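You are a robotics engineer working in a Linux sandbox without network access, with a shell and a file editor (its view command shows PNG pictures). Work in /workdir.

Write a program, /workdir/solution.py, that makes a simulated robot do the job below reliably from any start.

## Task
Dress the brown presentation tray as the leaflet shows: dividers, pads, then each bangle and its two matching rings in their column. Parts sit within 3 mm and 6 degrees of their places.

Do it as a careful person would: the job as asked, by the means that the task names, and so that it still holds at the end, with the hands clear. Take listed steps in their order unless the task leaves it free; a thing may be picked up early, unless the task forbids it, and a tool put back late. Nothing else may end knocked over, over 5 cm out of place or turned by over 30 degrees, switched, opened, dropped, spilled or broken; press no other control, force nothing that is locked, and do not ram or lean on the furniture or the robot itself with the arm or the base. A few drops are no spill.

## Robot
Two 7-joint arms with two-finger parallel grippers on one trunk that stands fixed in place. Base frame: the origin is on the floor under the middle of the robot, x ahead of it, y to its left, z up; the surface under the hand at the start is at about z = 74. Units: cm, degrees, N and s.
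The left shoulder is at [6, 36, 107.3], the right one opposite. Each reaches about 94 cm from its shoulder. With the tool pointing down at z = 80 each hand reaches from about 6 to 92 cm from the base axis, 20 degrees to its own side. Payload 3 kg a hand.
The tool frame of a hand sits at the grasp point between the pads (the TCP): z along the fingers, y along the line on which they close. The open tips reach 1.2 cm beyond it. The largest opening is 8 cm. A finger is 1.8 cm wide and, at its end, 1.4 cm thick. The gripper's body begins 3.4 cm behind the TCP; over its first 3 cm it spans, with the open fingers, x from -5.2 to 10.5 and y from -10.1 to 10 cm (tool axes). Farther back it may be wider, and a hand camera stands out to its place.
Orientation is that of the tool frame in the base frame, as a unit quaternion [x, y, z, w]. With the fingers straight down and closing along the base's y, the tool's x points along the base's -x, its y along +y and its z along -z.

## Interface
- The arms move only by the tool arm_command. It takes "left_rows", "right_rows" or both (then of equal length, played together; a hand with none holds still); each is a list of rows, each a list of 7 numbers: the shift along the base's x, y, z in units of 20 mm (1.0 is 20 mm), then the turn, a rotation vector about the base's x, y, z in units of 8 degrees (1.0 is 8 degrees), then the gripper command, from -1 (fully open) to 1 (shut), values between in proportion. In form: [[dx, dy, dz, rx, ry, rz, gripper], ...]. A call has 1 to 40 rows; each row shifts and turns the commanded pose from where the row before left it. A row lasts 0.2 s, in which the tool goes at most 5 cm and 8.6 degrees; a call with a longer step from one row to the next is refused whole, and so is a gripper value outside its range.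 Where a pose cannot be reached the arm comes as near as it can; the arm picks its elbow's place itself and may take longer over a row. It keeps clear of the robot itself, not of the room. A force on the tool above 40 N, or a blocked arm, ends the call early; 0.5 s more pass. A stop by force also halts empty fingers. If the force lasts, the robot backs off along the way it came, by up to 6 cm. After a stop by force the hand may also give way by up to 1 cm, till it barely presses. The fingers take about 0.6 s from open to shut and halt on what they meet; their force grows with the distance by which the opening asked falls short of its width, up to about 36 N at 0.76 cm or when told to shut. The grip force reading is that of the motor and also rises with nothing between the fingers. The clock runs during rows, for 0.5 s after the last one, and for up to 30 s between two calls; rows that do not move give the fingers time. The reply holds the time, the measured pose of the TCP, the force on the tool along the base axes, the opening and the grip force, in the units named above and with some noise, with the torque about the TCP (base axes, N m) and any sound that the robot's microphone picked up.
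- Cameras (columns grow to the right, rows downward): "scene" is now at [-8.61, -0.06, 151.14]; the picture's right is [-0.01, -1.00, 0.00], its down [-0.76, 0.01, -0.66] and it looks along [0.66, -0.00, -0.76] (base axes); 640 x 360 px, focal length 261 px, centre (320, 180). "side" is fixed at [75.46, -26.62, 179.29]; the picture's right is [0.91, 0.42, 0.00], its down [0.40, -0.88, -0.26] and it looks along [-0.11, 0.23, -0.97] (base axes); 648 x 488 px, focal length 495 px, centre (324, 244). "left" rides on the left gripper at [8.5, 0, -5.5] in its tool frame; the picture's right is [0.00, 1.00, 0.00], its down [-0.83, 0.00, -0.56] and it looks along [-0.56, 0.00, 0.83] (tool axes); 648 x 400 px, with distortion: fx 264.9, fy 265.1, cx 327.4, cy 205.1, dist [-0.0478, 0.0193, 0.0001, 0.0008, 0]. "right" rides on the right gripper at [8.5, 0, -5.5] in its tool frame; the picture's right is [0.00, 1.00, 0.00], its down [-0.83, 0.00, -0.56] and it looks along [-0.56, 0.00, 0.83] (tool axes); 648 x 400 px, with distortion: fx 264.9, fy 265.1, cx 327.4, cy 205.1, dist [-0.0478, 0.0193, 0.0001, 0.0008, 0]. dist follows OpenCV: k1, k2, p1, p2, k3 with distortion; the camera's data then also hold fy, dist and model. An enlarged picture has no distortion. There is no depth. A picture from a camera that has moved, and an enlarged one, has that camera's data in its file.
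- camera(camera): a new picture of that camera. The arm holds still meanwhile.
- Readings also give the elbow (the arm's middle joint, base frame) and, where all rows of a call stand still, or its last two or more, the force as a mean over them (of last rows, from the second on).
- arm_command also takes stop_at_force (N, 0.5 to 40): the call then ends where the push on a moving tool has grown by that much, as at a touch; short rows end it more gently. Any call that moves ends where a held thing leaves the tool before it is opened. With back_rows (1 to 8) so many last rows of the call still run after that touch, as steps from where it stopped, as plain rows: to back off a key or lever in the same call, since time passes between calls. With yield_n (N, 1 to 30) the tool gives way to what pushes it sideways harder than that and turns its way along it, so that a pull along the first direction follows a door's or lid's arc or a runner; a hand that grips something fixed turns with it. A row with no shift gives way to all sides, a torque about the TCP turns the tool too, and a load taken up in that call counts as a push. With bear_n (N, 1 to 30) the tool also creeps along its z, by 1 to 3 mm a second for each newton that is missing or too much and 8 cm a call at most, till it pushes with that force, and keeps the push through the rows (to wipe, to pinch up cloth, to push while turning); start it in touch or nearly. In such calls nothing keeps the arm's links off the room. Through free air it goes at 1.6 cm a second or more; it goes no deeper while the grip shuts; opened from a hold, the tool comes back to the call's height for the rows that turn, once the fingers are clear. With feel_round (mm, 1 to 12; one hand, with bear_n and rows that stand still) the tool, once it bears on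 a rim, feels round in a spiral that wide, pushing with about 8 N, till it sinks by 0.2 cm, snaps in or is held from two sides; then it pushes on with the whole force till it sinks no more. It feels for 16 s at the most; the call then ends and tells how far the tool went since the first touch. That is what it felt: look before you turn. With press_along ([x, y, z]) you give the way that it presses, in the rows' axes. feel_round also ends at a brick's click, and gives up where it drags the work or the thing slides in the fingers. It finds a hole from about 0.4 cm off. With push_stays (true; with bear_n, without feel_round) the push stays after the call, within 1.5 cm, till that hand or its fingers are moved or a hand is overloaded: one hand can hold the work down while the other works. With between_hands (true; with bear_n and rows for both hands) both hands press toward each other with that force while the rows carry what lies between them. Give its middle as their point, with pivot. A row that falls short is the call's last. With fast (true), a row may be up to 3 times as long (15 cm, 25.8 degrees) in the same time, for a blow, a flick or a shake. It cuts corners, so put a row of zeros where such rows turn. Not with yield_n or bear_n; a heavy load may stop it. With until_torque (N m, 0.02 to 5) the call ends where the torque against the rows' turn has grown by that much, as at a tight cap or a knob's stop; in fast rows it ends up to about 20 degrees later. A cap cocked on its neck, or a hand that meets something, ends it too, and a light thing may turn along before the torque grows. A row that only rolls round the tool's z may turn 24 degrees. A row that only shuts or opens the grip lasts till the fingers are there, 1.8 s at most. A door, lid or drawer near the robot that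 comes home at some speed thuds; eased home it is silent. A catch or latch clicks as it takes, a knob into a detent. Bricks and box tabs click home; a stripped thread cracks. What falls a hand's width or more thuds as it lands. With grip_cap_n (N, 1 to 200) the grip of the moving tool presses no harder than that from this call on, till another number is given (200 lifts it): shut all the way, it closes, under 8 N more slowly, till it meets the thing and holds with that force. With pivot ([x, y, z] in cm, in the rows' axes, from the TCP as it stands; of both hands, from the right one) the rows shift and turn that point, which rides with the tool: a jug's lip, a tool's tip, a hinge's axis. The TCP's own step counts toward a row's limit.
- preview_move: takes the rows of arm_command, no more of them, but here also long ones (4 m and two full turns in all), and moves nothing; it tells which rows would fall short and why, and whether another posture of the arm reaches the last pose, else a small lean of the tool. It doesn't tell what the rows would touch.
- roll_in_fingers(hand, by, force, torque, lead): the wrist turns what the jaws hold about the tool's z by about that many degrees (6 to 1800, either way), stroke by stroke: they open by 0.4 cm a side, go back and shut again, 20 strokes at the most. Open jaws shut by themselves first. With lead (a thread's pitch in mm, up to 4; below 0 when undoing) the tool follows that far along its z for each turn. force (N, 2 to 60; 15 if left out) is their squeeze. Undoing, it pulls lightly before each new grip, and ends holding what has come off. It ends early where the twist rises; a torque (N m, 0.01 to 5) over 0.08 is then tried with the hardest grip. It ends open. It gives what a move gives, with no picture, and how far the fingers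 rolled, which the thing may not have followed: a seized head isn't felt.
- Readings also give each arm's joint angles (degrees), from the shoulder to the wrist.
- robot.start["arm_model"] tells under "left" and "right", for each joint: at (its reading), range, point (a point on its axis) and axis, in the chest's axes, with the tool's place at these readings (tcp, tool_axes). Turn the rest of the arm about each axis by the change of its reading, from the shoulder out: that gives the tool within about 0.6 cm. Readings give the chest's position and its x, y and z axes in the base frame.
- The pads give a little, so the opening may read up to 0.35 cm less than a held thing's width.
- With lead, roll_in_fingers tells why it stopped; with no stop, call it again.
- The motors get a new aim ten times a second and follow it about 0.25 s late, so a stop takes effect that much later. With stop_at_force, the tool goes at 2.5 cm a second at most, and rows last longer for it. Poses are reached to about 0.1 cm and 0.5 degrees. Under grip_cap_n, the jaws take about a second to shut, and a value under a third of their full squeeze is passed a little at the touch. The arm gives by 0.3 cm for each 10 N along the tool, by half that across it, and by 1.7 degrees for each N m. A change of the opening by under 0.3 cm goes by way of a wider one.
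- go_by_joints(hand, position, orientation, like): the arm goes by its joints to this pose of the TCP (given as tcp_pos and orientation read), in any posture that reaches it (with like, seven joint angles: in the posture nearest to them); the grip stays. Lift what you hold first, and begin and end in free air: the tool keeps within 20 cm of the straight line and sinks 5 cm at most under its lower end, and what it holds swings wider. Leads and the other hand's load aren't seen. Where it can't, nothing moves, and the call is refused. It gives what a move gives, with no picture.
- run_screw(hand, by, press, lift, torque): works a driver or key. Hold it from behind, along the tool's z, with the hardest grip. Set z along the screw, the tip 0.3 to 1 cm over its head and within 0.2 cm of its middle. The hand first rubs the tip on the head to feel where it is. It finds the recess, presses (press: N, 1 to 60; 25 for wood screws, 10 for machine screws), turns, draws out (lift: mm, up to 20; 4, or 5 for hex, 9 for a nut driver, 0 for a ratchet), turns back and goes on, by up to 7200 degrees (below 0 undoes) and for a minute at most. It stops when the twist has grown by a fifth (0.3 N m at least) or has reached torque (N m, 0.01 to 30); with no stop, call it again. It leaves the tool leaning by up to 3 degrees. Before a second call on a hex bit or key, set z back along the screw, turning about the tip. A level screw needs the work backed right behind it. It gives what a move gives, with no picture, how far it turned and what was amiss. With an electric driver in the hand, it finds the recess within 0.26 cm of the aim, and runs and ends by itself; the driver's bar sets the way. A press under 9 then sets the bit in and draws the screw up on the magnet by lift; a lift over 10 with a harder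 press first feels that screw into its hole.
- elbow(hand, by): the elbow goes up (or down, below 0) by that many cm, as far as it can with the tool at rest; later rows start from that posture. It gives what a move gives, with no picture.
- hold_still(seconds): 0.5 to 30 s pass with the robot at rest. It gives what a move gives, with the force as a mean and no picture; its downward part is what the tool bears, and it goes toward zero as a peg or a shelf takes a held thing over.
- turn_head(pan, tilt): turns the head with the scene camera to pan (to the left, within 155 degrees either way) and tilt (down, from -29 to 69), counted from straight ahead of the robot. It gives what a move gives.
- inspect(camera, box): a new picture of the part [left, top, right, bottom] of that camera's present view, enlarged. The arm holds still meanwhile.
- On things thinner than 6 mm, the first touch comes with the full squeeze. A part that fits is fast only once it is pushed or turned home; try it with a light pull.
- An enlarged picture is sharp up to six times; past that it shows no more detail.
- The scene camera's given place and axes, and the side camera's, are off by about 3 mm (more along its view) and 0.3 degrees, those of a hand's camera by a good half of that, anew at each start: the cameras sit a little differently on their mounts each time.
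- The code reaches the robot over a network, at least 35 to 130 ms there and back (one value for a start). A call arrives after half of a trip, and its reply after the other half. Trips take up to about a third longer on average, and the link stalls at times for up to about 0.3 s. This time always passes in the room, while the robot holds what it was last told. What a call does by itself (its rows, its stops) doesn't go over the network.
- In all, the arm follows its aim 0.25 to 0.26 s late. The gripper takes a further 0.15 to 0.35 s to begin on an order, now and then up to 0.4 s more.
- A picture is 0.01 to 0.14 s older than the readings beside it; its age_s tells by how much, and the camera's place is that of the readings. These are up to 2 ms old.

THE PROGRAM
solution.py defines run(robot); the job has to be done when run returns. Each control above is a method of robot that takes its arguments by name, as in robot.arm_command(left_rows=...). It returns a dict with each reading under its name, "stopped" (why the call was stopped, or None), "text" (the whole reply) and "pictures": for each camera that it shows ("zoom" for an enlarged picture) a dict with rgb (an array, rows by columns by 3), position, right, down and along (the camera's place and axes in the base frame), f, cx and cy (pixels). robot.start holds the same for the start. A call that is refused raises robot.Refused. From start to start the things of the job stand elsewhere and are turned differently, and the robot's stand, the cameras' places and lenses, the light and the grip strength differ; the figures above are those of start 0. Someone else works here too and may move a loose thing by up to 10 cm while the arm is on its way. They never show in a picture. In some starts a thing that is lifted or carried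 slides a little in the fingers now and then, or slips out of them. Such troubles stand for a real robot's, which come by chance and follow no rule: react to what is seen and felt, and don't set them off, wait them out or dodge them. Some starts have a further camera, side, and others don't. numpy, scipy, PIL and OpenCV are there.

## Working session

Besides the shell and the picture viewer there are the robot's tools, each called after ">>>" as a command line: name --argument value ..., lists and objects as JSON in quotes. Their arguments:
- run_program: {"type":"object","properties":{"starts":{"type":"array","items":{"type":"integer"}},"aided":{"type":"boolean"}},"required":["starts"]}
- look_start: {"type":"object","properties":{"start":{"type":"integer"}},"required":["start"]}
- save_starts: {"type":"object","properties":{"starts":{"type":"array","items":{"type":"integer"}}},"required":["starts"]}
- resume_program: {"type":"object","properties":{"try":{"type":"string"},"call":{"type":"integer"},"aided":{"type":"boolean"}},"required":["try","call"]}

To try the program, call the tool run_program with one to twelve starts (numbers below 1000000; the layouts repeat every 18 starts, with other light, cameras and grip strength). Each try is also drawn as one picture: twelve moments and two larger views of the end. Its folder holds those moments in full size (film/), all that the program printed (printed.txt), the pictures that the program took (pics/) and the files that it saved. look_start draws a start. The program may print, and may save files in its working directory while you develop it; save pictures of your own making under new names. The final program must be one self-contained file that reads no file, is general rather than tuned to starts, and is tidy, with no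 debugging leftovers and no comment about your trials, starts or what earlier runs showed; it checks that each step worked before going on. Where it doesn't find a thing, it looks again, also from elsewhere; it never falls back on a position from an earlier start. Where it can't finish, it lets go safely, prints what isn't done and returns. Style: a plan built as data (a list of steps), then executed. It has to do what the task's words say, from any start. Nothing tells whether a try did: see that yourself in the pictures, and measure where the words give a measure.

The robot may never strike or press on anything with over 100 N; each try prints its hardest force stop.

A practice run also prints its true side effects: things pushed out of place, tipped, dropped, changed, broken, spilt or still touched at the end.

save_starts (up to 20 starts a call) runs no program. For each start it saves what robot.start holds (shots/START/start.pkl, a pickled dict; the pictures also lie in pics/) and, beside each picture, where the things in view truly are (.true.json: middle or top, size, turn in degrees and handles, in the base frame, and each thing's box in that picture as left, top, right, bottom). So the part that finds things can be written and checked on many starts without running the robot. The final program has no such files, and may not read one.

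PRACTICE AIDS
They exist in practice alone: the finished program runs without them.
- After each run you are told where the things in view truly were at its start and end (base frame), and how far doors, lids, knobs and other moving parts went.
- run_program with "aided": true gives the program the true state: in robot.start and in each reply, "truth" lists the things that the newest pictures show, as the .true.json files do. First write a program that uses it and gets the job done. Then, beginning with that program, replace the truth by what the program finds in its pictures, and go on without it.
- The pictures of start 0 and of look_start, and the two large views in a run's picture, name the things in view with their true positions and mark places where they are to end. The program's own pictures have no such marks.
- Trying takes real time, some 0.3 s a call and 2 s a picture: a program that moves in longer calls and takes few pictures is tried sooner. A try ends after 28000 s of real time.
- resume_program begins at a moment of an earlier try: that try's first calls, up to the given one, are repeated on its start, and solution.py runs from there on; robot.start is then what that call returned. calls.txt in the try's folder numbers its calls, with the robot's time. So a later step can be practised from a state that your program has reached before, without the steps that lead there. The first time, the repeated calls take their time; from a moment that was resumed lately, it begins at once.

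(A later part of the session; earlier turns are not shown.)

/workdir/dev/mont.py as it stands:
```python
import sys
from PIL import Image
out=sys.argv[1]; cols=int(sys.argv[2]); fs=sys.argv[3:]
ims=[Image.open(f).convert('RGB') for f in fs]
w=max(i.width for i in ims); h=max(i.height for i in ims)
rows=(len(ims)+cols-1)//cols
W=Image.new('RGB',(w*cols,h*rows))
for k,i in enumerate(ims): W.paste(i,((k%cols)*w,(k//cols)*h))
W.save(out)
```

View /workdir/dev/m1.png

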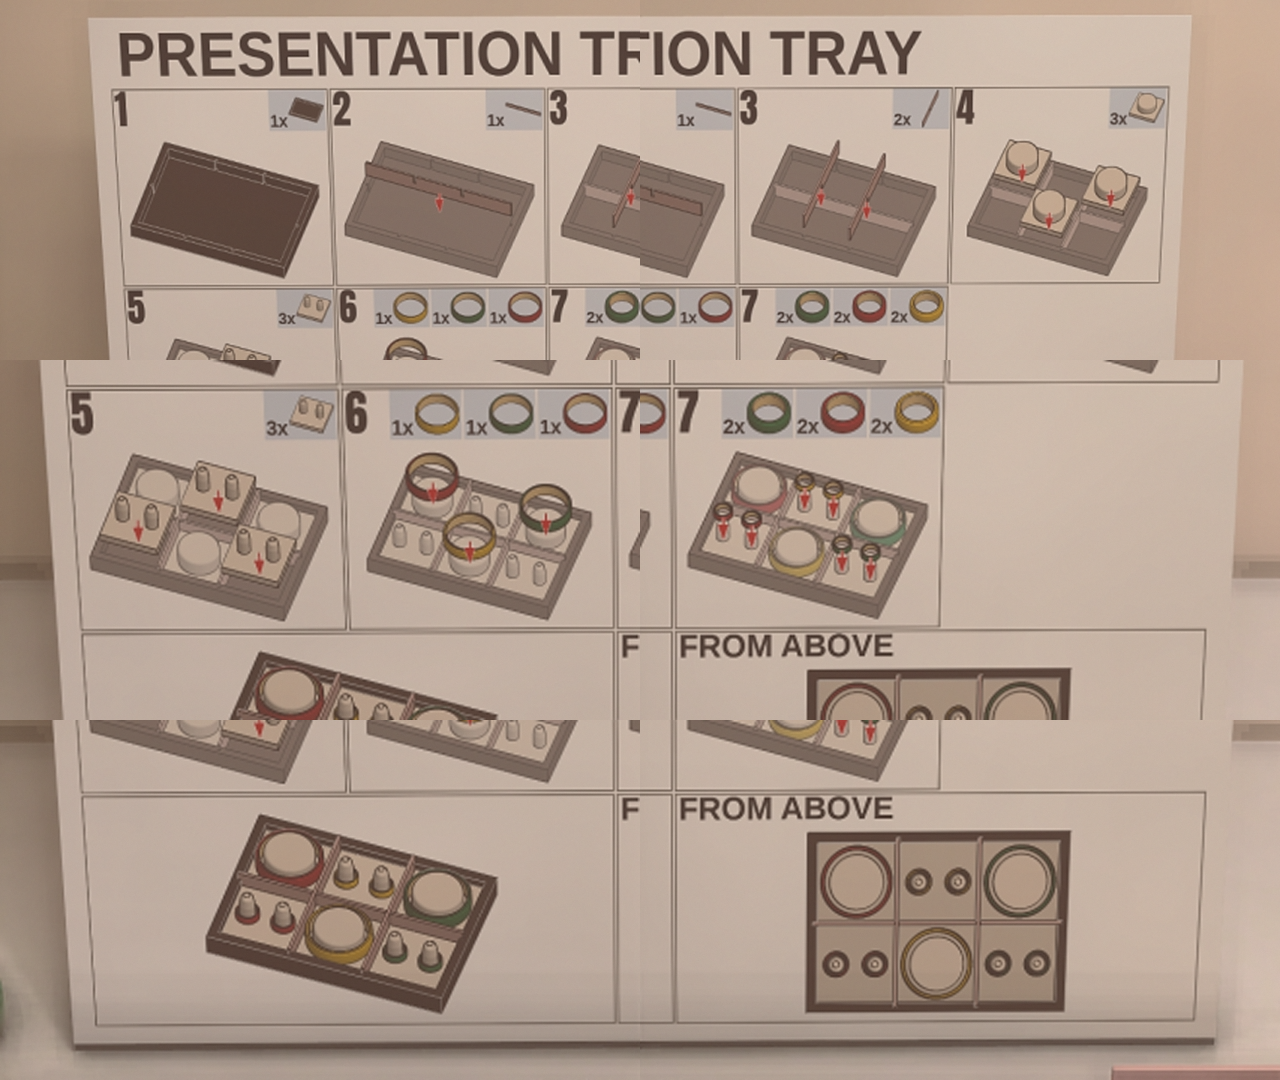

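View /workdir/dev/m2.png

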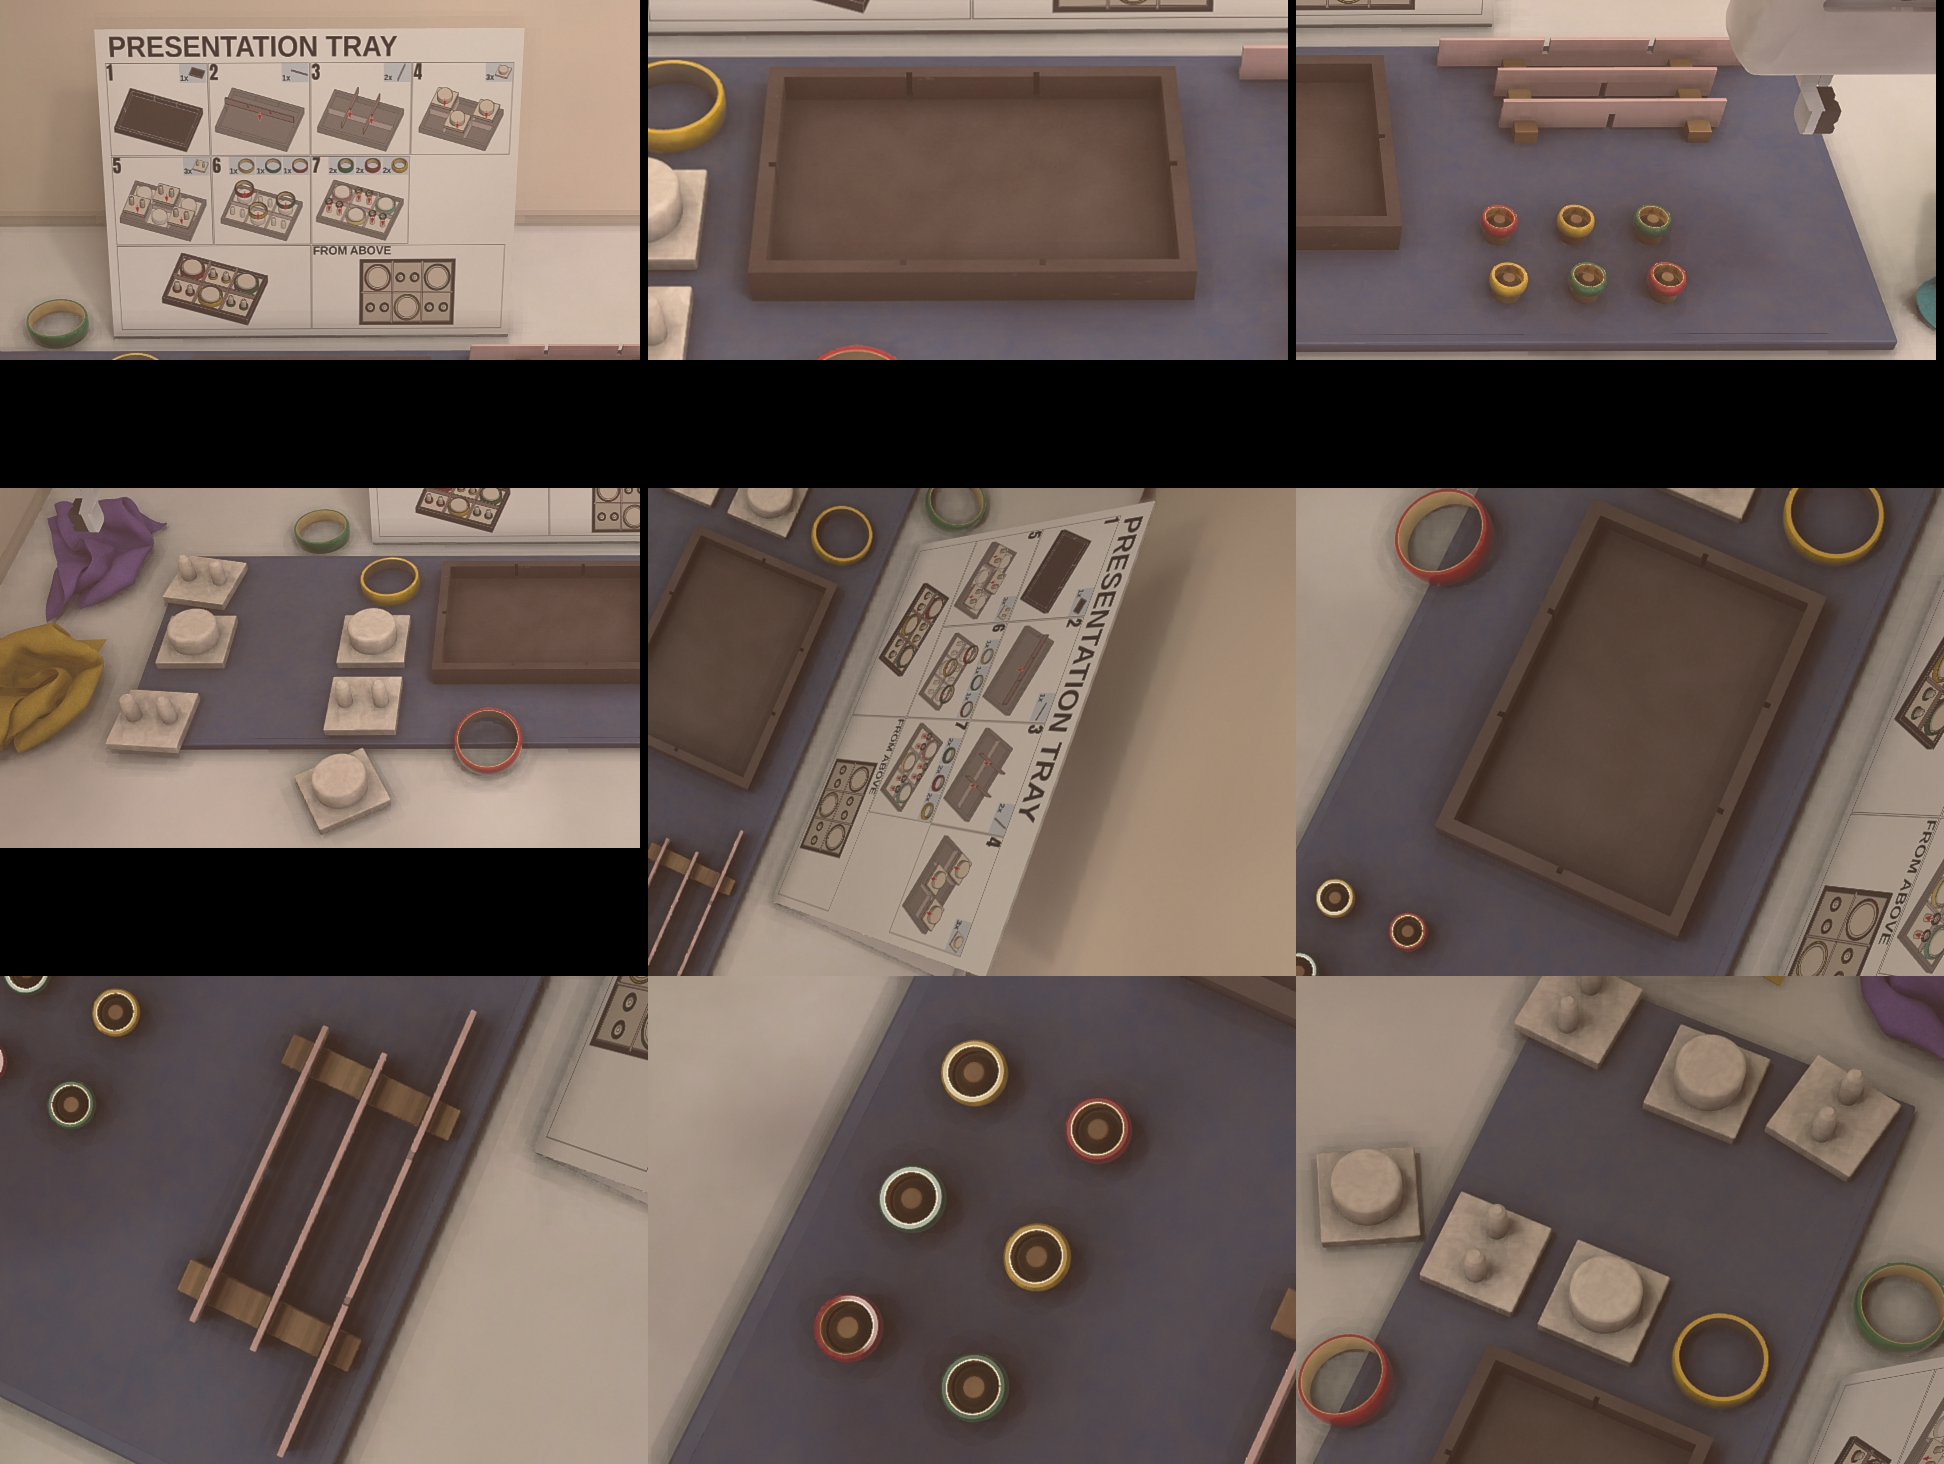

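```bash
cd /workdir; cat > solution.py <<'E'
import numpy as np
from scipy.spatial.transform import Rotation as Rot

def proj(p, X):
    d=np.array(X)-p['position']
    return np.array([p['cx']+p['f']*(d@p['right'])/(d@p['along']), p['cy']+p['f']*(d@p['down'])/(d@p['along'])])

def run(robot):
    s=robot.start
    T=s['truth']
    ld=[t for t in T if t['name']=='long divider']
    c=np.array(ld[0]['centre'])+[-11.9,27.5,0] if ld else np.array([65,0,76.5])
    dl=(np.array([40,45,112])-s['left_tcp_pos'])/20; dr=(np.array([40,-45,112])-s['right_tcp_pos'])/20
    r = robot.arm_command(left_rows=[list(dl)+[0,0,0,-1]]*10, right_rows=[list(dr)+[0,0,0,-1]]*10)
    p = robot.camera(camera='scene')['pictures']['scene']
    def zoom(pts):
        uv=np.array([proj(p,c+q) for q in pts])
        b=[*np.floor(uv.min(0)),*np.ceil(uv.max(0))]
        robot.inspect(camera='scene', box=[int(v) for v in b])
    zoom([[15,22,-2],[15,-22,-2],[27,22,27],[27,-22,27]])
    zoom([[-30,50,-2],[-30,-15,-2],[25,50,2],[25,-15,2]])
    zoom([[-15,15,-2],[-15,-42,-2],[15,15,2],[15,-42,2]])
E
```

```text
(no output)
```

>>> run_program --starts '[0,1,2,3,4,5,6,7,8]' --aided true

```text
start 0: the program ran to its end; ended at 3 s after 5 calls; force stops 0; side effects: none; picture: runs/003_start0/film.png
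truly, at the start (base frame, cm): long divider middle [76.9, -27.5, 76.5], turned -90.0 degrees; short divider middle [70.5, -27.5, 76.5], turned -90.0 degrees; short divider middle [73.7, -27.5, 76.5], turned -90.0 degrees; bangle pad middle [46.3, 19.7, 75.6], turned -151.0 degrees; red resin bangle middle [51.2, 6.0, 75.7], turned 93.0 degrees; ring pad middle [54.1, 39.3, 77.0], turned -95.0 degrees; yellow resin ring middle [60.5, -23.5, 76.4], turned -90.0 degrees; yellow resin ring middle [55.5, -18.5, 76.4], turned -90.0 degrees; bangle pad middle [65.0, 18.7, 76.6], turned -90.0 degrees; green resin bangle middle [84.0, 27.2, 74.8], turned -154.0 degrees; ring pad middle [74.3, 38.7, 77.0], turned 79.0 degrees; red resin ring middle [55.5, -28.5, 76.4], turned -90.0 degrees; red resin ring middle [60.5, -18.5, 76.4], turned -90.0 degrees; bangle pad middle [65.0, 37.5, 76.6], turned -90.0 degrees; yellow resin bangle middle [74.0, 17.9, 75.8], turned 69.0 degrees; ring pad middle [56.0, 18.7, 77.0], turned -90.0 degrees
truly, at the end (base frame, cm): long divider middle [76.9, -27.5, 76.5], turned -90.0 degrees; short divider middle [70.5, -27.5, 76.5], turned -90.0 degrees; short divider middle [73.7, -27.5, 76.5], turned -90.0 degrees; bangle pad middle [46.3, 19.7, 75.6], turned -151.0 degrees; red resin bangle middle [51.2, 6.0, 75.7], turned 93.0 degrees; ring pad middle [54.1, 39.3, 77.0], turned -95.0 degrees; yellow resin ring middle [60.5, -23.5, 76.4], turned -90.0 degrees; yellow resin ring middle [55.5, -18.5, 76.4], turned -90.0 degrees; bangle pad middle [65.0, 18.7, 76.6], turned -90.0 degrees; green resin bangle middle [84.0, 27.2, 74.8], turned -154.0 degrees; ring pad middle [74.3, 38.7, 77.0], turned 79.0 degrees; red resin ring middle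 [55.5, -28.5, 76.4], turned -90.0 degrees; red resin ring middle [60.5, -18.5, 76.4], turned -90.0 degrees; bangle pad middle [65.0, 37.5, 76.6], turned -90.0 degrees; yellow resin bangle middle [74.0, 17.9, 75.8], turned 69.0 degrees; ring pad middle [56.0, 18.7, 77.0], turned -90.0 degrees

start 1: the program ran to its end; ended at 3 s after 5 calls; force stops 0; side effects: none; picture: runs/003_start1/film.png
truly, at the start (base frame, cm): long divider middle [86.9, -22.5, 76.5], turned -90.0 degrees; short divider middle [80.5, -22.5, 76.5], turned -90.0 degrees; short divider middle [83.7, -22.5, 76.5], turned -90.0 degrees; bangle pad middle [55.9, 21.4, 75.6], turned -121.0 degrees; red resin bangle middle [86.4, 26.3, 75.8], turned -57.0 degrees; ring pad middle [55.8, 35.3, 76.0], turned 104.0 degrees; yellow resin ring middle [70.5, -18.5, 76.4], turned -90.0 degrees; yellow resin ring middle [65.5, -13.5, 76.4], turned -90.0 degrees; bangle pad middle [62.9, 8.3, 76.6], turned 45.0 degrees; green resin bangle middle [84.3, 42.5, 75.8], turned -90.0 degrees; ring pad middle [75.0, 33.1, 77.0], turned -90.0 degrees; red resin ring middle [65.5, -23.5, 76.4], turned -90.0 degrees; red resin ring middle [70.5, -13.5, 76.4], turned -90.0 degrees; bangle pad middle [75.0, 42.5, 76.6], turned -90.0 degrees; yellow resin bangle middle [92.6, 39.5, 75.3], turned 91.0 degrees; ring pad middle [66.0, 23.7, 77.0], turned -90.0 degrees
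truly, at the end (base frame, cm): long divider middle [86.9, -22.5, 76.5], turned -90.0 degrees; short divider middle [80.5, -22.5, 76.5], turned -90.0 degrees; short divider middle [83.7, -22.5, 76.5], turned -90.0 degrees; bangle pad middle [55.9, 21.4, 75.6], turned -121.0 degrees; red resin bangle middle [86.4, 26.3, 75.8], turned -57.0 degrees; ring pad middle [55.8, 35.3, 76.0], turned 104.0 degrees; yellow resin ring middle [70.5, -18.5, 76.4], turned -90.0 degrees; yellow resin ring middle [65.5, -13.5, 76.4], turned -90.0 degrees; bangle pad middle [62.9, 8.3, 76.6], turned 45.0 degrees; green resin bangle middle [84.3, 42.5, 75.8], turned -90.0 degrees; ring pad middle [75.0, 33.1, 77.0], turned -90.0 degrees; red resin ring middle [65.5, -23.5, 76.4], turned -90.0 degrees; red resin ring middle [70.5, -13.5, 76.4], turned -90.0 degrees; bangle pad middle [75.0, 42.5, 76.6], turned -90.0 degrees; yellow resin bangle middle [92.6, 39.5, 75.3], turned 91.0 degrees; ring pad middle [66.0, 23.7, 77.0], turned -90.0 degrees

start 2: the program ran to its end; ended at 3 s after 5 calls; force stops 0; side effects: none; picture: runs/003_start2/film.png
truly, at the start (base frame, cm): long divider middle [71.9, -22.5, 76.5], turned -90.0 degrees; short divider middle [65.5, -22.5, 76.5], turned -90.0 degrees; short divider middle [68.7, -22.5, 76.5], turned -90.0 degrees; bangle pad middle [41.1, 41.1, 75.6], turned -165.0 degrees; red resin bangle middle [63.9, 22.2, 75.8], turned -2.0 degrees; ring pad middle [56.5, 44.4, 77.0], turned -169.0 degrees; yellow resin ring middle [55.5, -18.5, 76.4], turned -90.0 degrees; yellow resin ring middle [50.5, -13.5, 76.4], turned -90.0 degrees; bangle pad middle [79.4, 37.0, 75.6], turned 108.0 degrees; green resin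 bangle middle [67.1, 44.6, 75.8], turned 38.0 degrees; ring pad middle [60.0, 33.1, 77.0], turned -90.0 degrees; red resin ring middle [50.5, -23.5, 76.4], turned -90.0 degrees; red resin ring middle [55.5, -13.5, 76.4], turned -90.0 degrees; bangle pad middle [42.2, 26.1, 75.6], turned 176.0 degrees; yellow resin bangle middle [69.3, 33.5, 75.8], turned -90.0 degrees; ring pad middle [42.4, 10.1, 76.5], turned -108.0 degrees
truly, at the end (base frame, cm): long divider middle [71.9, -22.5, 76.5], turned -90.0 degrees; short divider middle [65.5, -22.5, 76.5], turned -90.0 degrees; short divider middle [68.7, -22.5, 76.5], turned -90.0 degrees; bangle pad middle [41.1, 41.1, 75.6], turned -165.0 degrees; red resin bangle middle [63.9, 22.2, 75.8], turned -2.0 degrees; ring pad middle [56.5, 44.4, 77.0], turned -169.0 degrees; yellow resin ring middle [55.5, -18.5, 76.4], turned -90.0 degrees; yellow resin ring middle [50.5, -13.5, 76.4], turned -90.0 degrees; bangle pad middle [79.4, 37.0, 75.6], turned 108.0 degrees; green resin bangle middle [67.1, 44.6, 75.8], turned 38.0 degrees; ring pad middle [60.0, 33.1, 77.0], turned -90.0 degrees; red resin ring middle [50.5, -23.5, 76.4], turned -90.0 degrees; red resin ring middle [55.5, -13.5, 76.4], turned -90.0 degrees; bangle pad middle [42.2, 26.1, 75.6], turned 176.0 degrees; yellow resin bangle middle [69.3, 33.5, 75.8], turned -90.0 degrees; ring pad middle [42.4, 10.1, 76.5], turned -108.0 degrees

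start 3: the program ran to its end; ended at 3 s after 5 calls; force stops 0; side effects: none; picture: runs/003_start3/film.png
truly, at the start (base frame, cm): long divider middle [76.9, -27.5, 76.5], turned -90.0 degrees; short divider middle [70.5, -27.5, 76.5], turned -90.0 degrees; short divider middle [73.7, -27.5, 76.5], turned -90.0 degrees; bangle pad middle [53.6, 37.2, 76.6], turned -170.0 degrees; red resin bangle middle [52.7, 14.8, 75.8], turned 28.0 degrees; ring pad middle [46.5, 26.0, 76.0], turned 156.0 degrees; yellow resin ring middle [60.5, -23.5, 76.4], turned -90.0 degrees; yellow resin ring middle [55.5, -18.5, 76.4], turned -90.0 degrees; bangle pad middle [65.0, 18.7, 76.6], turned -90.0 degrees; green resin bangle middle [76.6, 20.5, 75.8], turned -123.0 degrees; ring pad middle [65.0, 28.1, 77.0], turned -90.0 degrees; red resin ring middle [55.5, -28.5, 76.4], turned -90.0 degrees; red resin ring middle [60.5, -18.5, 76.4], turned -90.0 degrees; bangle pad middle [65.0, 37.5, 76.6], turned -90.0 degrees; yellow resin bangle middle [84.4, 35.1, 74.8], turned -7.0 degrees; ring pad middle [47.3, -6.9, 76.5], turned -169.0 degrees
truly, at the end (base frame, cm): long divider middle [76.9, -27.5, 76.5], turned -90.0 degrees; short divider middle [70.5, -27.5, 76.5], turned -90.0 degrees; short divider middle [73.7, -27.5, 76.5], turned -90.0 degrees; bangle pad middle [53.6, 37.2, 76.6], turned -170.0 degrees; red resin bangle middle [52.7, 14.8, 75.8], turned 28.0 degrees; ring pad middle [46.5, 26.0, 76.0], turned 156.0 degrees; yellow resin ring middle [60.5, -23.5, 76.4], turned -90.0 degrees; yellow resin ring middle [55.5, -18.5, 76.4], turned -90.0 degrees; bangle pad middle [65.0, 18.7, 76.6], turned -90.0 degrees; green resin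 bangle middle [76.6, 20.5, 75.8], turned -123.0 degrees; ring pad middle [65.0, 28.1, 77.0], turned -90.0 degrees; red resin ring middle [55.5, -28.5, 76.4], turned -90.0 degrees; red resin ring middle [60.5, -18.5, 76.4], turned -90.0 degrees; bangle pad middle [65.0, 37.5, 76.6], turned -90.0 degrees; yellow resin bangle middle [84.4, 35.1, 74.8], turned -7.0 degrees; ring pad middle [47.3, -6.9, 76.5], turned -169.0 degrees

start 4: the program ran to its end; ended at 3 s after 5 calls; force stops 0; side effects: none; picture: runs/003_start4/film.png
truly, at the start (base frame, cm): long divider middle [81.9, -32.5, 76.5], turned -90.0 degrees; short divider middle [75.5, -32.5, 76.5], turned -90.0 degrees; short divider middle [78.7, -32.5, 76.5], turned -90.0 degrees; bangle pad middle [57.7, 21.8, 76.6], turned 176.0 degrees; red resin bangle middle [78.9, 20.1, 75.8], turned 177.0 degrees; ring pad middle [58.1, 32.2, 77.0], turned -113.0 degrees; yellow resin ring middle [65.5, -28.5, 76.4], turned -90.0 degrees; yellow resin ring middle [60.5, -23.5, 76.4], turned -90.0 degrees; bangle pad middle [70.0, 13.7, 76.6], turned -90.0 degrees; green resin bangle middle [85.8, 34.8, 75.5], turned 121.0 degrees; ring pad middle [70.0, 23.1, 77.0], turned -90.0 degrees; red resin ring middle [60.5, -33.5, 76.4], turned -90.0 degrees; red resin ring middle [65.5, -23.5, 76.4], turned -90.0 degrees; bangle pad middle [70.0, 32.5, 76.6], turned -90.0 degrees; yellow resin bangle middle [88.9, 22.2, 74.8], turned -51.0 degrees; ring pad middle [54.0, 9.9, 76.6], turned 81.0 degrees
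truly, at the end (base frame, cm): long divider middle [81.9, -32.5, 76.5], turned -90.0 degrees; short divider middle [75.5, -32.5, 76.5], turned -90.0 degrees; short divider middle [78.7, -32.5, 76.5], turned -90.0 degrees; bangle pad middle [57.7, 21.8, 76.6], turned 176.0 degrees; red resin bangle middle [78.9, 20.1, 75.8], turned 177.0 degrees; ring pad middle [58.1, 32.2, 77.0], turned -113.0 degrees; yellow resin ring middle [65.5, -28.5, 76.4], turned -90.0 degrees; yellow resin ring middle [60.5, -23.5, 76.4], turned -90.0 degrees; bangle pad middle [70.0, 13.7, 76.6], turned -90.0 degrees; green resin bangle middle [85.8, 34.8, 75.5], turned 121.0 degrees; ring pad middle [70.0, 23.1, 77.0], turned -90.0 degrees; red resin ring middle [60.5, -33.5, 76.4], turned -90.0 degrees; red resin ring middle [65.5, -23.5, 76.4], turned -90.0 degrees; bangle pad middle [70.0, 32.5, 76.6], turned -90.0 degrees; yellow resin bangle middle [88.9, 22.2, 74.8], turned -51.0 degrees; ring pad middle [54.0, 9.9, 76.6], turned 81.0 degrees

start 5: the program ran to its end; ended at 3 s after 5 calls; force stops 0; side effects: none; picture: runs/003_start5/film.png
truly, at the start (base frame, cm): long divider middle [71.9, -22.5, 76.5], turned -90.0 degrees; short divider middle [65.5, -22.5, 76.5], turned -90.0 degrees; short divider middle [68.7, -22.5, 76.5], turned -90.0 degrees; bangle pad middle [79.5, 35.6, 75.6], turned 114.0 degrees; red resin bangle middle [69.3, 24.5, 75.8], turned -90.0 degrees; ring pad middle [47.8, 12.9, 77.0], turned -54.0 degrees; yellow resin ring middle [55.5, -18.5, 76.4], turned -90.0 degrees; yellow resin ring middle [50.5, -13.5, 76.4], turned -90.0 degrees; bangle pad middle [54.4, 24.5, 76.6], turned 95.0 degrees; green resin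 bangle middle [48.9, 43.2, 75.8], turned -97.0 degrees; ring pad middle [60.0, 33.1, 77.0], turned -90.0 degrees; red resin ring middle [50.5, -23.5, 76.4], turned -90.0 degrees; red resin ring middle [55.5, -13.5, 76.4], turned -90.0 degrees; bangle pad middle [60.0, 42.5, 76.6], turned -90.0 degrees; yellow resin bangle middle [77.2, 45.7, 75.3], turned -92.0 degrees; ring pad middle [41.8, 30.2, 76.0], turned 163.0 degrees
truly, at the end (base frame, cm): long divider middle [71.9, -22.5, 76.5], turned -90.0 degrees; short divider middle [65.5, -22.5, 76.5], turned -90.0 degrees; short divider middle [68.7, -22.5, 76.5], turned -90.0 degrees; bangle pad middle [79.5, 35.6, 75.6], turned 114.0 degrees; red resin bangle middle [69.3, 24.5, 75.8], turned -90.0 degrees; ring pad middle [47.8, 12.9, 77.0], turned -54.0 degrees; yellow resin ring middle [55.5, -18.5, 76.4], turned -90.0 degrees; yellow resin ring middle [50.5, -13.5, 76.4], turned -90.0 degrees; bangle pad middle [54.4, 24.5, 76.6], turned 95.0 degrees; green resin bangle middle [48.9, 43.2, 75.8], turned -97.0 degrees; ring pad middle [60.0, 33.1, 77.0], turned -90.0 degrees; red resin ring middle [50.5, -23.5, 76.4], turned -90.0 degrees; red resin ring middle [55.5, -13.5, 76.4], turned -90.0 degrees; bangle pad middle [60.0, 42.5, 76.6], turned -90.0 degrees; yellow resin bangle middle [77.2, 45.7, 75.3], turned -92.0 degrees; ring pad middle [41.8, 30.2, 76.0], turned 163.0 degrees

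start 6: the program ran to its end; ended at 3 s after 5 calls; force stops 0; side effects: none; picture: runs/003_start6/film.png
truly, at the start (base frame, cm): long divider middle [71.9, -22.5, 76.5], turned -90.0 degrees; short divider middle [65.5, -22.5, 76.5], turned -90.0 degrees; short divider middle [68.7, -22.5, 76.5], turned -90.0 degrees; bangle pad middle [46.7, 42.9, 76.6], turned -70.0 degrees; red resin bangle middle [69.9, 27.9, 75.8], turned 2.0 degrees; ring pad middle [70.9, 45.4, 77.0], turned 104.0 degrees; yellow resin ring middle [55.5, -18.5, 76.4], turned -90.0 degrees; yellow resin ring middle [50.5, -13.5, 76.4], turned -90.0 degrees; bangle pad middle [48.2, 5.9, 76.6], turned -19.0 degrees; green resin bangle middle [80.4, 31.7, 74.8], turned -112.0 degrees; ring pad middle [60.0, 33.1, 77.0], turned -90.0 degrees; red resin ring middle [50.5, -23.5, 76.4], turned -90.0 degrees; red resin ring middle [55.5, -13.5, 76.4], turned -90.0 degrees; bangle pad middle [57.6, 45.2, 76.6], turned 96.0 degrees; yellow resin bangle middle [49.7, 32.7, 75.8], turned -157.0 degrees; ring pad middle [41.4, 21.4, 76.0], turned -106.0 degrees
truly, at the end (base frame, cm): long divider middle [71.9, -22.5, 76.5], turned -90.0 degrees; short divider middle [65.5, -22.5, 76.5], turned -90.0 degrees; short divider middle [68.7, -22.5, 76.5], turned -90.0 degrees; bangle pad middle [46.7, 42.9, 76.6], turned -70.0 degrees; red resin bangle middle [69.9, 27.9, 75.8], turned 2.0 degrees; ring pad middle [70.9, 45.4, 77.0], turned 104.0 degrees; yellow resin ring middle [55.5, -18.5, 76.4], turned -90.0 degrees; yellow resin ring middle [50.5, -13.5, 76.4], turned -90.0 degrees; bangle pad middle [48.2, 5.9, 76.6], turned -19.0 degrees; green resin bangle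 middle [80.4, 31.7, 74.8], turned -112.0 degrees; ring pad middle [60.0, 33.1, 77.0], turned -90.0 degrees; red resin ring middle [50.5, -23.5, 76.4], turned -90.0 degrees; red resin ring middle [55.5, -13.5, 76.4], turned -90.0 degrees; bangle pad middle [57.6, 45.2, 76.6], turned 96.0 degrees; yellow resin bangle middle [49.7, 32.7, 75.8], turned -157.0 degrees; ring pad middle [41.4, 21.4, 76.0], turned -106.0 degrees

start 7: the program ran to its end; ended at 3 s after 5 calls; force stops 0; side effects: none; picture: runs/003_start7/film.png
truly, at the start (base frame, cm): long divider middle [71.9, -32.5, 76.5], turned -90.0 degrees; short divider middle [65.5, -32.5, 76.5], turned -90.0 degrees; short divider middle [68.7, -32.5, 76.5], turned -90.0 degrees; bangle pad middle [41.0, 31.8, 75.6], turned -118.0 degrees; red resin bangle middle [69.3, 14.5, 75.8], turned -90.0 degrees; ring pad middle [44.4, 5.0, 76.6], turned -2.0 degrees; yellow resin ring middle [55.5, -28.5, 76.4], turned -90.0 degrees; yellow resin ring middle [50.5, -23.5, 76.4], turned -90.0 degrees; bangle pad middle [79.9, 29.2, 75.6], turned 152.0 degrees; green resin bangle middle [69.3, 32.5, 75.8], turned -90.0 degrees; ring pad middle [42.5, 18.8, 76.0], turned 90.0 degrees; red resin ring middle [50.5, -33.5, 76.4], turned -90.0 degrees; red resin ring middle [55.5, -23.5, 76.4], turned -90.0 degrees; bangle pad middle [60.0, 32.5, 76.6], turned -90.0 degrees; yellow resin bangle middle [69.3, 23.5, 75.8], turned -90.0 degrees; ring pad middle [46.0, -6.9, 76.9], turned -27.0 degrees
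truly, at the end (base frame, cm): long divider middle [71.9, -32.5, 76.5], turned -90.0 degrees; short divider middle [65.5, -32.5, 76.5], turned -90.0 degrees; short divider middle [68.7, -32.5, 76.5], turned -90.0 degrees; bangle pad middle [41.0, 31.8, 75.6], turned -118.0 degrees; red resin bangle middle [69.3, 14.5, 75.8], turned -90.0 degrees; ring pad middle [44.4, 5.0, 76.6], turned -2.0 degrees; yellow resin ring middle [55.5, -28.5, 76.4], turned -90.0 degrees; yellow resin ring middle [50.5, -23.5, 76.4], turned -90.0 degrees; bangle pad middle [79.9, 29.2, 75.6], turned 152.0 degrees; green resin bangle middle [69.3, 32.5, 75.8], turned -90.0 degrees; ring pad middle [42.5, 18.8, 76.0], turned 90.0 degrees; red resin ring middle [50.5, -33.5, 76.4], turned -90.0 degrees; red resin ring middle [55.5, -23.5, 76.4], turned -90.0 degrees; bangle pad middle [60.0, 32.5, 76.6], turned -90.0 degrees; yellow resin bangle middle [69.3, 23.5, 75.8], turned -90.0 degrees; ring pad middle [46.0, -6.9, 76.9], turned -27.0 degrees

start 8: the program ran to its end; ended at 3 s after 5 calls; force stops 0; side effects: none; picture: runs/003_start8/film.png
truly, at the start (base frame, cm): long divider middle [76.9, -22.5, 76.5], turned -90.0 degrees; short divider middle [70.5, -22.5, 76.5], turned -90.0 degrees; short divider middle [73.7, -22.5, 76.5], turned -90.0 degrees; bangle pad middle [56.0, 33.1, 76.6], turned -90.0 degrees; red resin bangle middle [74.3, 24.5, 75.8], turned -90.0 degrees; ring pad middle [46.3, 43.0, 76.0], turned -117.0 degrees; yellow resin ring middle [60.5, -18.5, 76.4], turned -90.0 degrees; yellow resin ring middle [55.5, -13.5, 76.4], turned -90.0 degrees; bangle pad middle [48.7, 14.6, 76.2], turned 166.0 degrees; green resin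 bangle middle [75.3, 46.5, 75.8], turned 85.0 degrees; ring pad middle [66.2, 22.4, 77.0], turned 0.0 degrees; red resin ring middle [55.5, -23.5, 76.4], turned -90.0 degrees; red resin ring middle [60.5, -13.5, 76.4], turned -90.0 degrees; bangle pad middle [65.0, 42.5, 76.6], turned -90.0 degrees; yellow resin bangle middle [75.2, 34.9, 75.8], turned -32.0 degrees; ring pad middle [47.5, 24.1, 76.0], turned 3.0 degrees
truly, at the end (base frame, cm): long divider middle [76.9, -22.5, 76.5], turned -90.0 degrees; short divider middle [70.5, -22.5, 76.5], turned -90.0 degrees; short divider middle [73.7, -22.5, 76.5], turned -90.0 degrees; bangle pad middle [56.0, 33.1, 76.6], turned -90.0 degrees; red resin bangle middle [74.3, 24.5, 75.8], turned -90.0 degrees; ring pad middle [46.3, 43.0, 76.0], turned -117.0 degrees; yellow resin ring middle [60.5, -18.5, 76.4], turned -90.0 degrees; yellow resin ring middle [55.5, -13.5, 76.4], turned -90.0 degrees; bangle pad middle [48.7, 14.6, 76.2], turned 166.0 degrees; green resin bangle middle [75.3, 46.5, 75.8], turned 85.0 degrees; ring pad middle [66.2, 22.4, 77.0], turned 0.0 degrees; red resin ring middle [55.5, -23.5, 76.4], turned -90.0 degrees; red resin ring middle [60.5, -13.5, 76.4], turned -90.0 degrees; bangle pad middle [65.0, 42.5, 76.6], turned -90.0 degrees; yellow resin bangle middle [75.2, 34.9, 75.8], turned -32.0 degrees; ring pad middle [47.5, 24.1, 76.0], turned 3.0 degrees
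```

```bash
cd /workdir; python3 dev/mont.py dev/m1.png 3 runs/003_start?/pics/003_zoom.png
```

```text
(no output)
```

View /workdir/dev/m1.png

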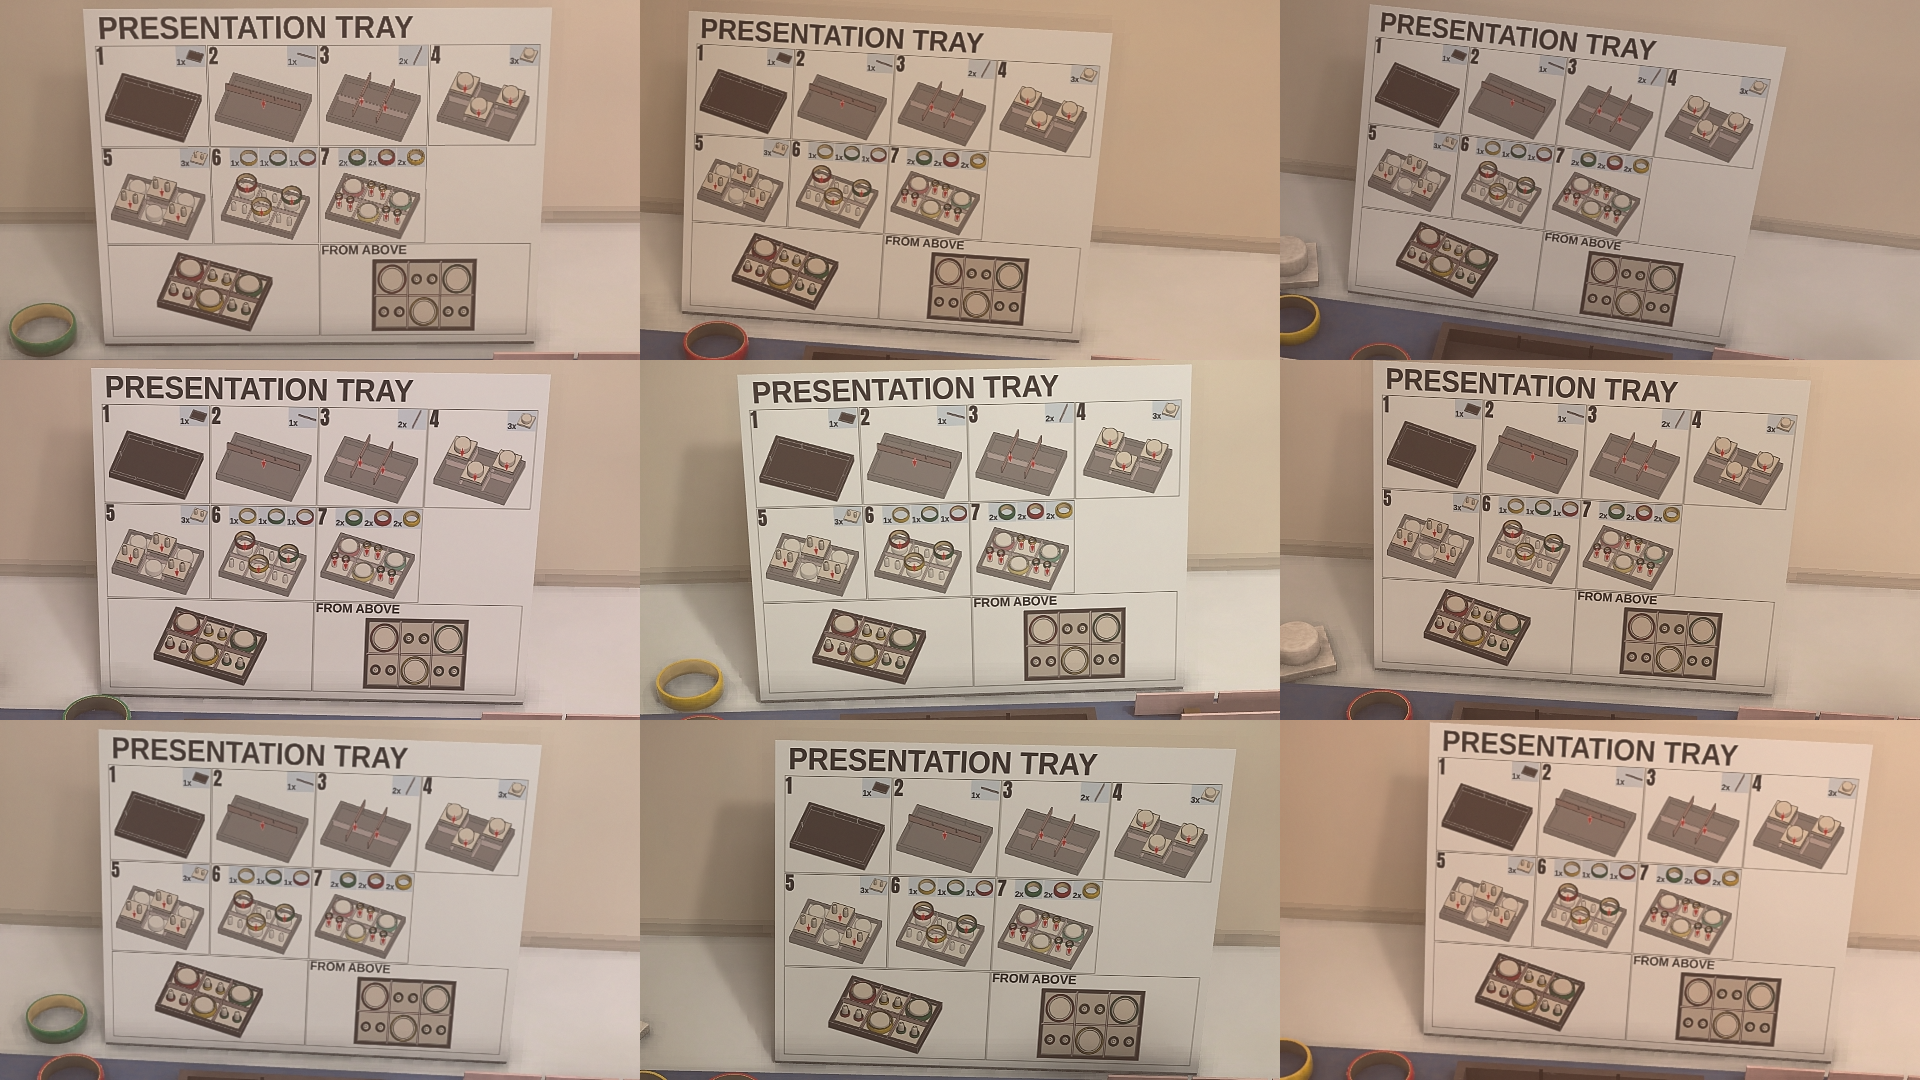

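```bash
cd /workdir; cat > dev/base.py <<'E'
import numpy as np
from scipy.spatial.transform import Rotation as Rot
DOWN=np.diag([-1.,1,-1])
def rv(v): return Rot.from_rotvec(np.radians(v)).as_matrix()
def tool(yaw=0,pitch=0): return rv([0,0,yaw])@rv([0,pitch,0])@DOWN
class Arm:
    def __init__(s,robot,side):
        s.robot=robot; s.side=side; s.read(robot.start); s.cp=s.p.copy(); s.cR=s.R.copy(); s.g=-1
    def read(s,r):
        s.r=r; s.p=np.array(r[s.side+'_tcp_pos']); s.R=Rot.from_quat(r[s.side+'_orientation']).as_matrix()
        s.f=np.array(r[s.side+'_contact_force']); s.w=r[s.side+'_width']
    def go(s,p,R=None,g=None,step=3.0,hold=0,frommeas=False,**kw):
        if frommeas: s.cp=s.p.copy(); s.cR=s.R.copy()
        R=s.cR if R is None else R
        if g is not None: s.g=g
        d=np.array(p,float)-s.cp; w=np.degrees(Rot.from_matrix(R@s.cR.T).as_rotvec())
        n=int(max(1,np.ceil(np.linalg.norm(d)/step),np.ceil(np.linalg.norm(w)/7.5)))
        rows=[[*map(float,d/n/2),*map(float,w/n/8),s.g]]*n+[[0,0,0,0,0,0,s.g]]*hold
        r=s.robot.arm_command(**{s.side+'_rows':rows},**kw)
        s.cp=np.array(p,float); s.cR=R; s.read(r)
        e=np.degrees(Rot.from_matrix(s.R@R.T).as_rotvec())
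        print(s.side,'t',r['time_s'],'to',np.round(p,2),'err',np.round(s.p-p,2),np.round(e,2),'f',s.f,'w',s.w,r['stopped'] or '')
        return r
    def cam(s): return s.robot.camera(camera=s.side)['pictures'][s.side]
    def zoom(s,box): return s.robot.inspect(camera=s.side,box=[int(b) for b in box])['pictures']['zoom']
E
cat dev/base.py > solution.py; cat >> solution.py <<'E'
def run(robot):
    L=Arm(robot,'left'); R=Arm(robot,'right')
    L.go([50,40,100])
    def view(A,X,yaw,pitch,dist,boxes=()):
        Rt=tool(yaw,pitch); along=Rt@np.array([-.5614,0,.8275])
        p=np.array(X)-along*dist-Rt@np.array([8.5,0,-5.5])
        A.go(p,Rt); A.go(p,Rt,hold=1); c=A.cam()
        for b in boxes: A.zoom(b)
    Z2=[165,105,489,305]; Z3=[219,138,435,272]
    view(R,[65,0,77],0,0,22)
    view(R,[65,0,77],0,30,22,[Z2])
    view(R,[65,0,77],60,0,22)
    view(R,[65,0,77],90,0,22)
    view(R,[65,0,77],-60,0,22)
    view(R,[65,-11.5,78],0,0,15,[Z3])
    view(R,[72.5,-3.8,78],0,0,15,[Z3])
    view(R,[73.7,-27.5,77],0,0,20,[Z2])
    view(R,[73.7,-27.5,77],90,0,20,[Z2])
    view(R,[58,-23.5,76],0,0,16,[Z2,Z3])
    view(R,[58,-23.5,76],0,-25,16,[Z3])
    R.go([50,-35,100],tool())
    view(L,[65,18.7,77],0,0,18,[Z3])
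    view(L,[65,18.7,77],0,-25,18,[Z3])
    view(L,[56,18.7,77],0,0,18,[Z3])
    view(L,[56,18.7,77],0,-25,18,[Z3])
    view(L,[74,17.9,76],0,0,18,[Z3])
    view(L,[51.2,6,76],0,0,18,[Z3])
    L.go([50,30,100],tool())
    for g in (0,0.8,1):
        L.go([50,30,100],g=g,hold=4); L.cam(); L.zoom([219,260,435,394])
    print(L.r['text'])
E
```

```text
(no output)
```

>>> run_program --starts '[0]'

```text
start 0: the program ran to its end; ended at 69 s after 77 calls; force stops 0; side effects: none; picture: runs/004_start0/film.png
truly, at the start (base frame, cm): long divider middle [76.9, -27.5, 76.5], turned -90.0 degrees; short divider middle [70.5, -27.5, 76.5], turned -90.0 degrees; short divider middle [73.7, -27.5, 76.5], turned -90.0 degrees; bangle pad middle [46.3, 19.7, 75.6], turned -151.0 degrees; red resin bangle middle [51.2, 6.0, 75.7], turned 93.0 degrees; ring pad middle [54.1, 39.3, 77.0], turned -95.0 degrees; yellow resin ring middle [60.5, -23.5, 76.4], turned -90.0 degrees; yellow resin ring middle [55.5, -18.5, 76.4], turned -90.0 degrees; bangle pad middle [65.0, 18.7, 76.6], turned -90.0 degrees; green resin bangle middle [84.0, 27.2, 74.8], turned -154.0 degrees; ring pad middle [74.3, 38.7, 77.0], turned 79.0 degrees; red resin ring middle [55.5, -28.5, 76.4], turned -90.0 degrees; red resin ring middle [60.5, -18.5, 76.4], turned -90.0 degrees; bangle pad middle [65.0, 37.5, 76.6], turned -90.0 degrees; yellow resin bangle middle [74.0, 17.9, 75.8], turned 69.0 degrees; ring pad middle [56.0, 18.7, 77.0], turned -90.0 degrees
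truly, at the end (base frame, cm): long divider middle [76.9, -27.5, 76.5], turned -90.0 degrees; short divider middle [70.5, -27.5, 76.5], turned -90.0 degrees; short divider middle [73.7, -27.5, 76.5], turned -90.0 degrees; bangle pad middle [46.3, 19.7, 75.6], turned -151.0 degrees; red resin bangle middle [51.2, 6.0, 75.7], turned 93.0 degrees; ring pad middle [54.1, 39.3, 77.0], turned -95.0 degrees; yellow resin ring middle [60.5, -23.5, 76.4], turned -90.0 degrees; yellow resin ring middle [55.5, -18.5, 76.4], turned -90.0 degrees; bangle pad middle [65.0, 18.7, 76.6], turned -90.0 degrees; green resin bangle middle [84.0, 27.2, 74.8], turned -154.0 degrees; ring pad middle [74.3, 38.7, 77.0], turned 79.0 degrees; red resin ring middle [55.5, -28.5, 76.4], turned -90.0 degrees; red resin ring middle [60.5, -18.5, 76.4], turned -90.0 degrees; bangle pad middle [65.0, 37.5, 76.6], turned -90.0 degrees; yellow resin bangle middle [74.0, 17.9, 75.8], turned 69.0 degrees; ring pad middle [56.0, 18.7, 77.0], turned -90.0 degrees
0 
left t 45.3 to [63.39 18.7  86.4 ] err [ 0.05  0.06 -0.09] [0.11 0.11 0.  ] f [-0.4 -0.1  0.8] w 8.01 
left t 46.2 to [63.39 18.7  86.4 ] err [ 0.01  0.08 -0.09] [0. 0. 0.] f [-0.4  0.3 -0.7] w 8.01 
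left t 47.7 to [59.57 18.7  84.84] err [ 0.02  0.09 -0.14] [-0.05 -0.18  0.22] f [ 1.   0.5 -0.3] w 8.01 
left t 48.6 to [59.57 18.7  84.84] err [ 0.04  0.06 -0.17] [0.2  0.04 0.16] f [-1.  -0.8  1.2] w 8.01 
left t 50.1 to [54.39 18.7  86.4 ] err [ 0.08  0.05 -0.05] [ 0.23 -0.23  0.  ] f [ 0.1  0.1 -0.3] w 8.01 
left t 51.0 to [54.39 18.7  86.4 ] err [ 0.1   0.05 -0.08] [ 0.23 -0.23  0.  ] f [0.1 0.2 0. ] w 8.01 
left t 52.7 to [50.57 18.7  84.84] err [ 0.03  0.02 -0.08] [-0.27  0.18  0.17] f [ 0.4 -0.1 -0.7] w 8.01 
left t 53.7 to [50.57 18.7  84.84] err [ 0.03  0.01 -0.07] [-0.14  0.29  0.09] f [0.7 0.4 1. ] w 8.01 
left t 56.0 to [72.39 17.9  85.4 ] err [ 0.04 -0.1  -0.12] [-0.11  0.11 -0.23] f [ 0.1 -0.6  0.5] w 8.01 
left t 57.0 to [72.39 17.9  85.4 ] err [ 0.04 -0.08 -0.14] [-0.11 -0.11 -0.11] f [ 0.8  0.5 -0.5] w 8.01 
left t 59.4 to [49.59  6.   85.4 ] err [ 0.15  0.26 -0.  ] [-0.11 -0.34 -0.11] f [-0.1  0.8 -0.4] w 8.01 
left t 60.4 to [49.59  6.   85.4 ] err [ 0.16  0.25 -0.  ] [-0.11 -0.11 -0.11] f [-0.1 -0.8  0.2] w 8.01 
left t 63.1 to [ 50  30 100] err [0.05 0.08 0.09] [-0.23 -0.23 -0.23] f [-0.3 -0.2  0.1] w 8.01 
left t 65.1 to [ 50  30 100] err [0.06 0.08 0.07] [-0.23 -0.11 -0.11] f [-0.3 -0.2 -0.2] w 4.0 
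left t 67.2 to [ 50  30 100] err [0.06 0.08 0.07] [-0.23 -0.11 -0.11] f [-0.8 -0.1  0.4] w 0.8 
left t 69.1 to [ 50  30 100] err [0.06 0.08 0.07] [-0.23 -0.11 -0.11] f [-0.6  0.3  0.1] w 0.0 
time_s: 69.1
left_tcp_pos: [50.06, 30.08, 100.07]
left_orientation: [0.001, 1.0, -0.002, 0.001]
left_contact_force: [-0.6, 0.3, 0.1]
left_mean force: [-0.01, -0.02, -0.05]
left_moment: [0.0, -0.01, -0.04]
left_width: 0.0
left_grip_force: 28.2
left_joint angles: [2.8, -12.4, 4.8, 143.7, 1.6, 48.5, 6.3]
left_elbow: [7.28, 35.39, 139.76]
right_tcp_pos: [49.52, -35.01, 99.85]
right_orientation: [0.0, 1.0, 0.002, 0.018]
right_contact_force: [0.4, -0.3, 0.6]
right_mean force: [0.18, 0.19, -0.19]
right_moment: [0.0, 0.02, 0.03]
right_width: 8.0
right_grip_force: 0.1
right_joint angles: [15.0, -15.0, -13.8, 146.9, -4.8, 45.7, 4.8]
right_elbow: [6.04, -37.96, 139.67]
left joints allow a turn about the tool's z of: [220.0, -120.0]
chest position: [0.01, -0.02, 107.3]
chest axes: [[1.0, 0.0, 0.0], [0.0, 1.0, 0.0], [0.0, 0.0, 1.0]]
head pan, tilt: [-0.4, 49.0]
```

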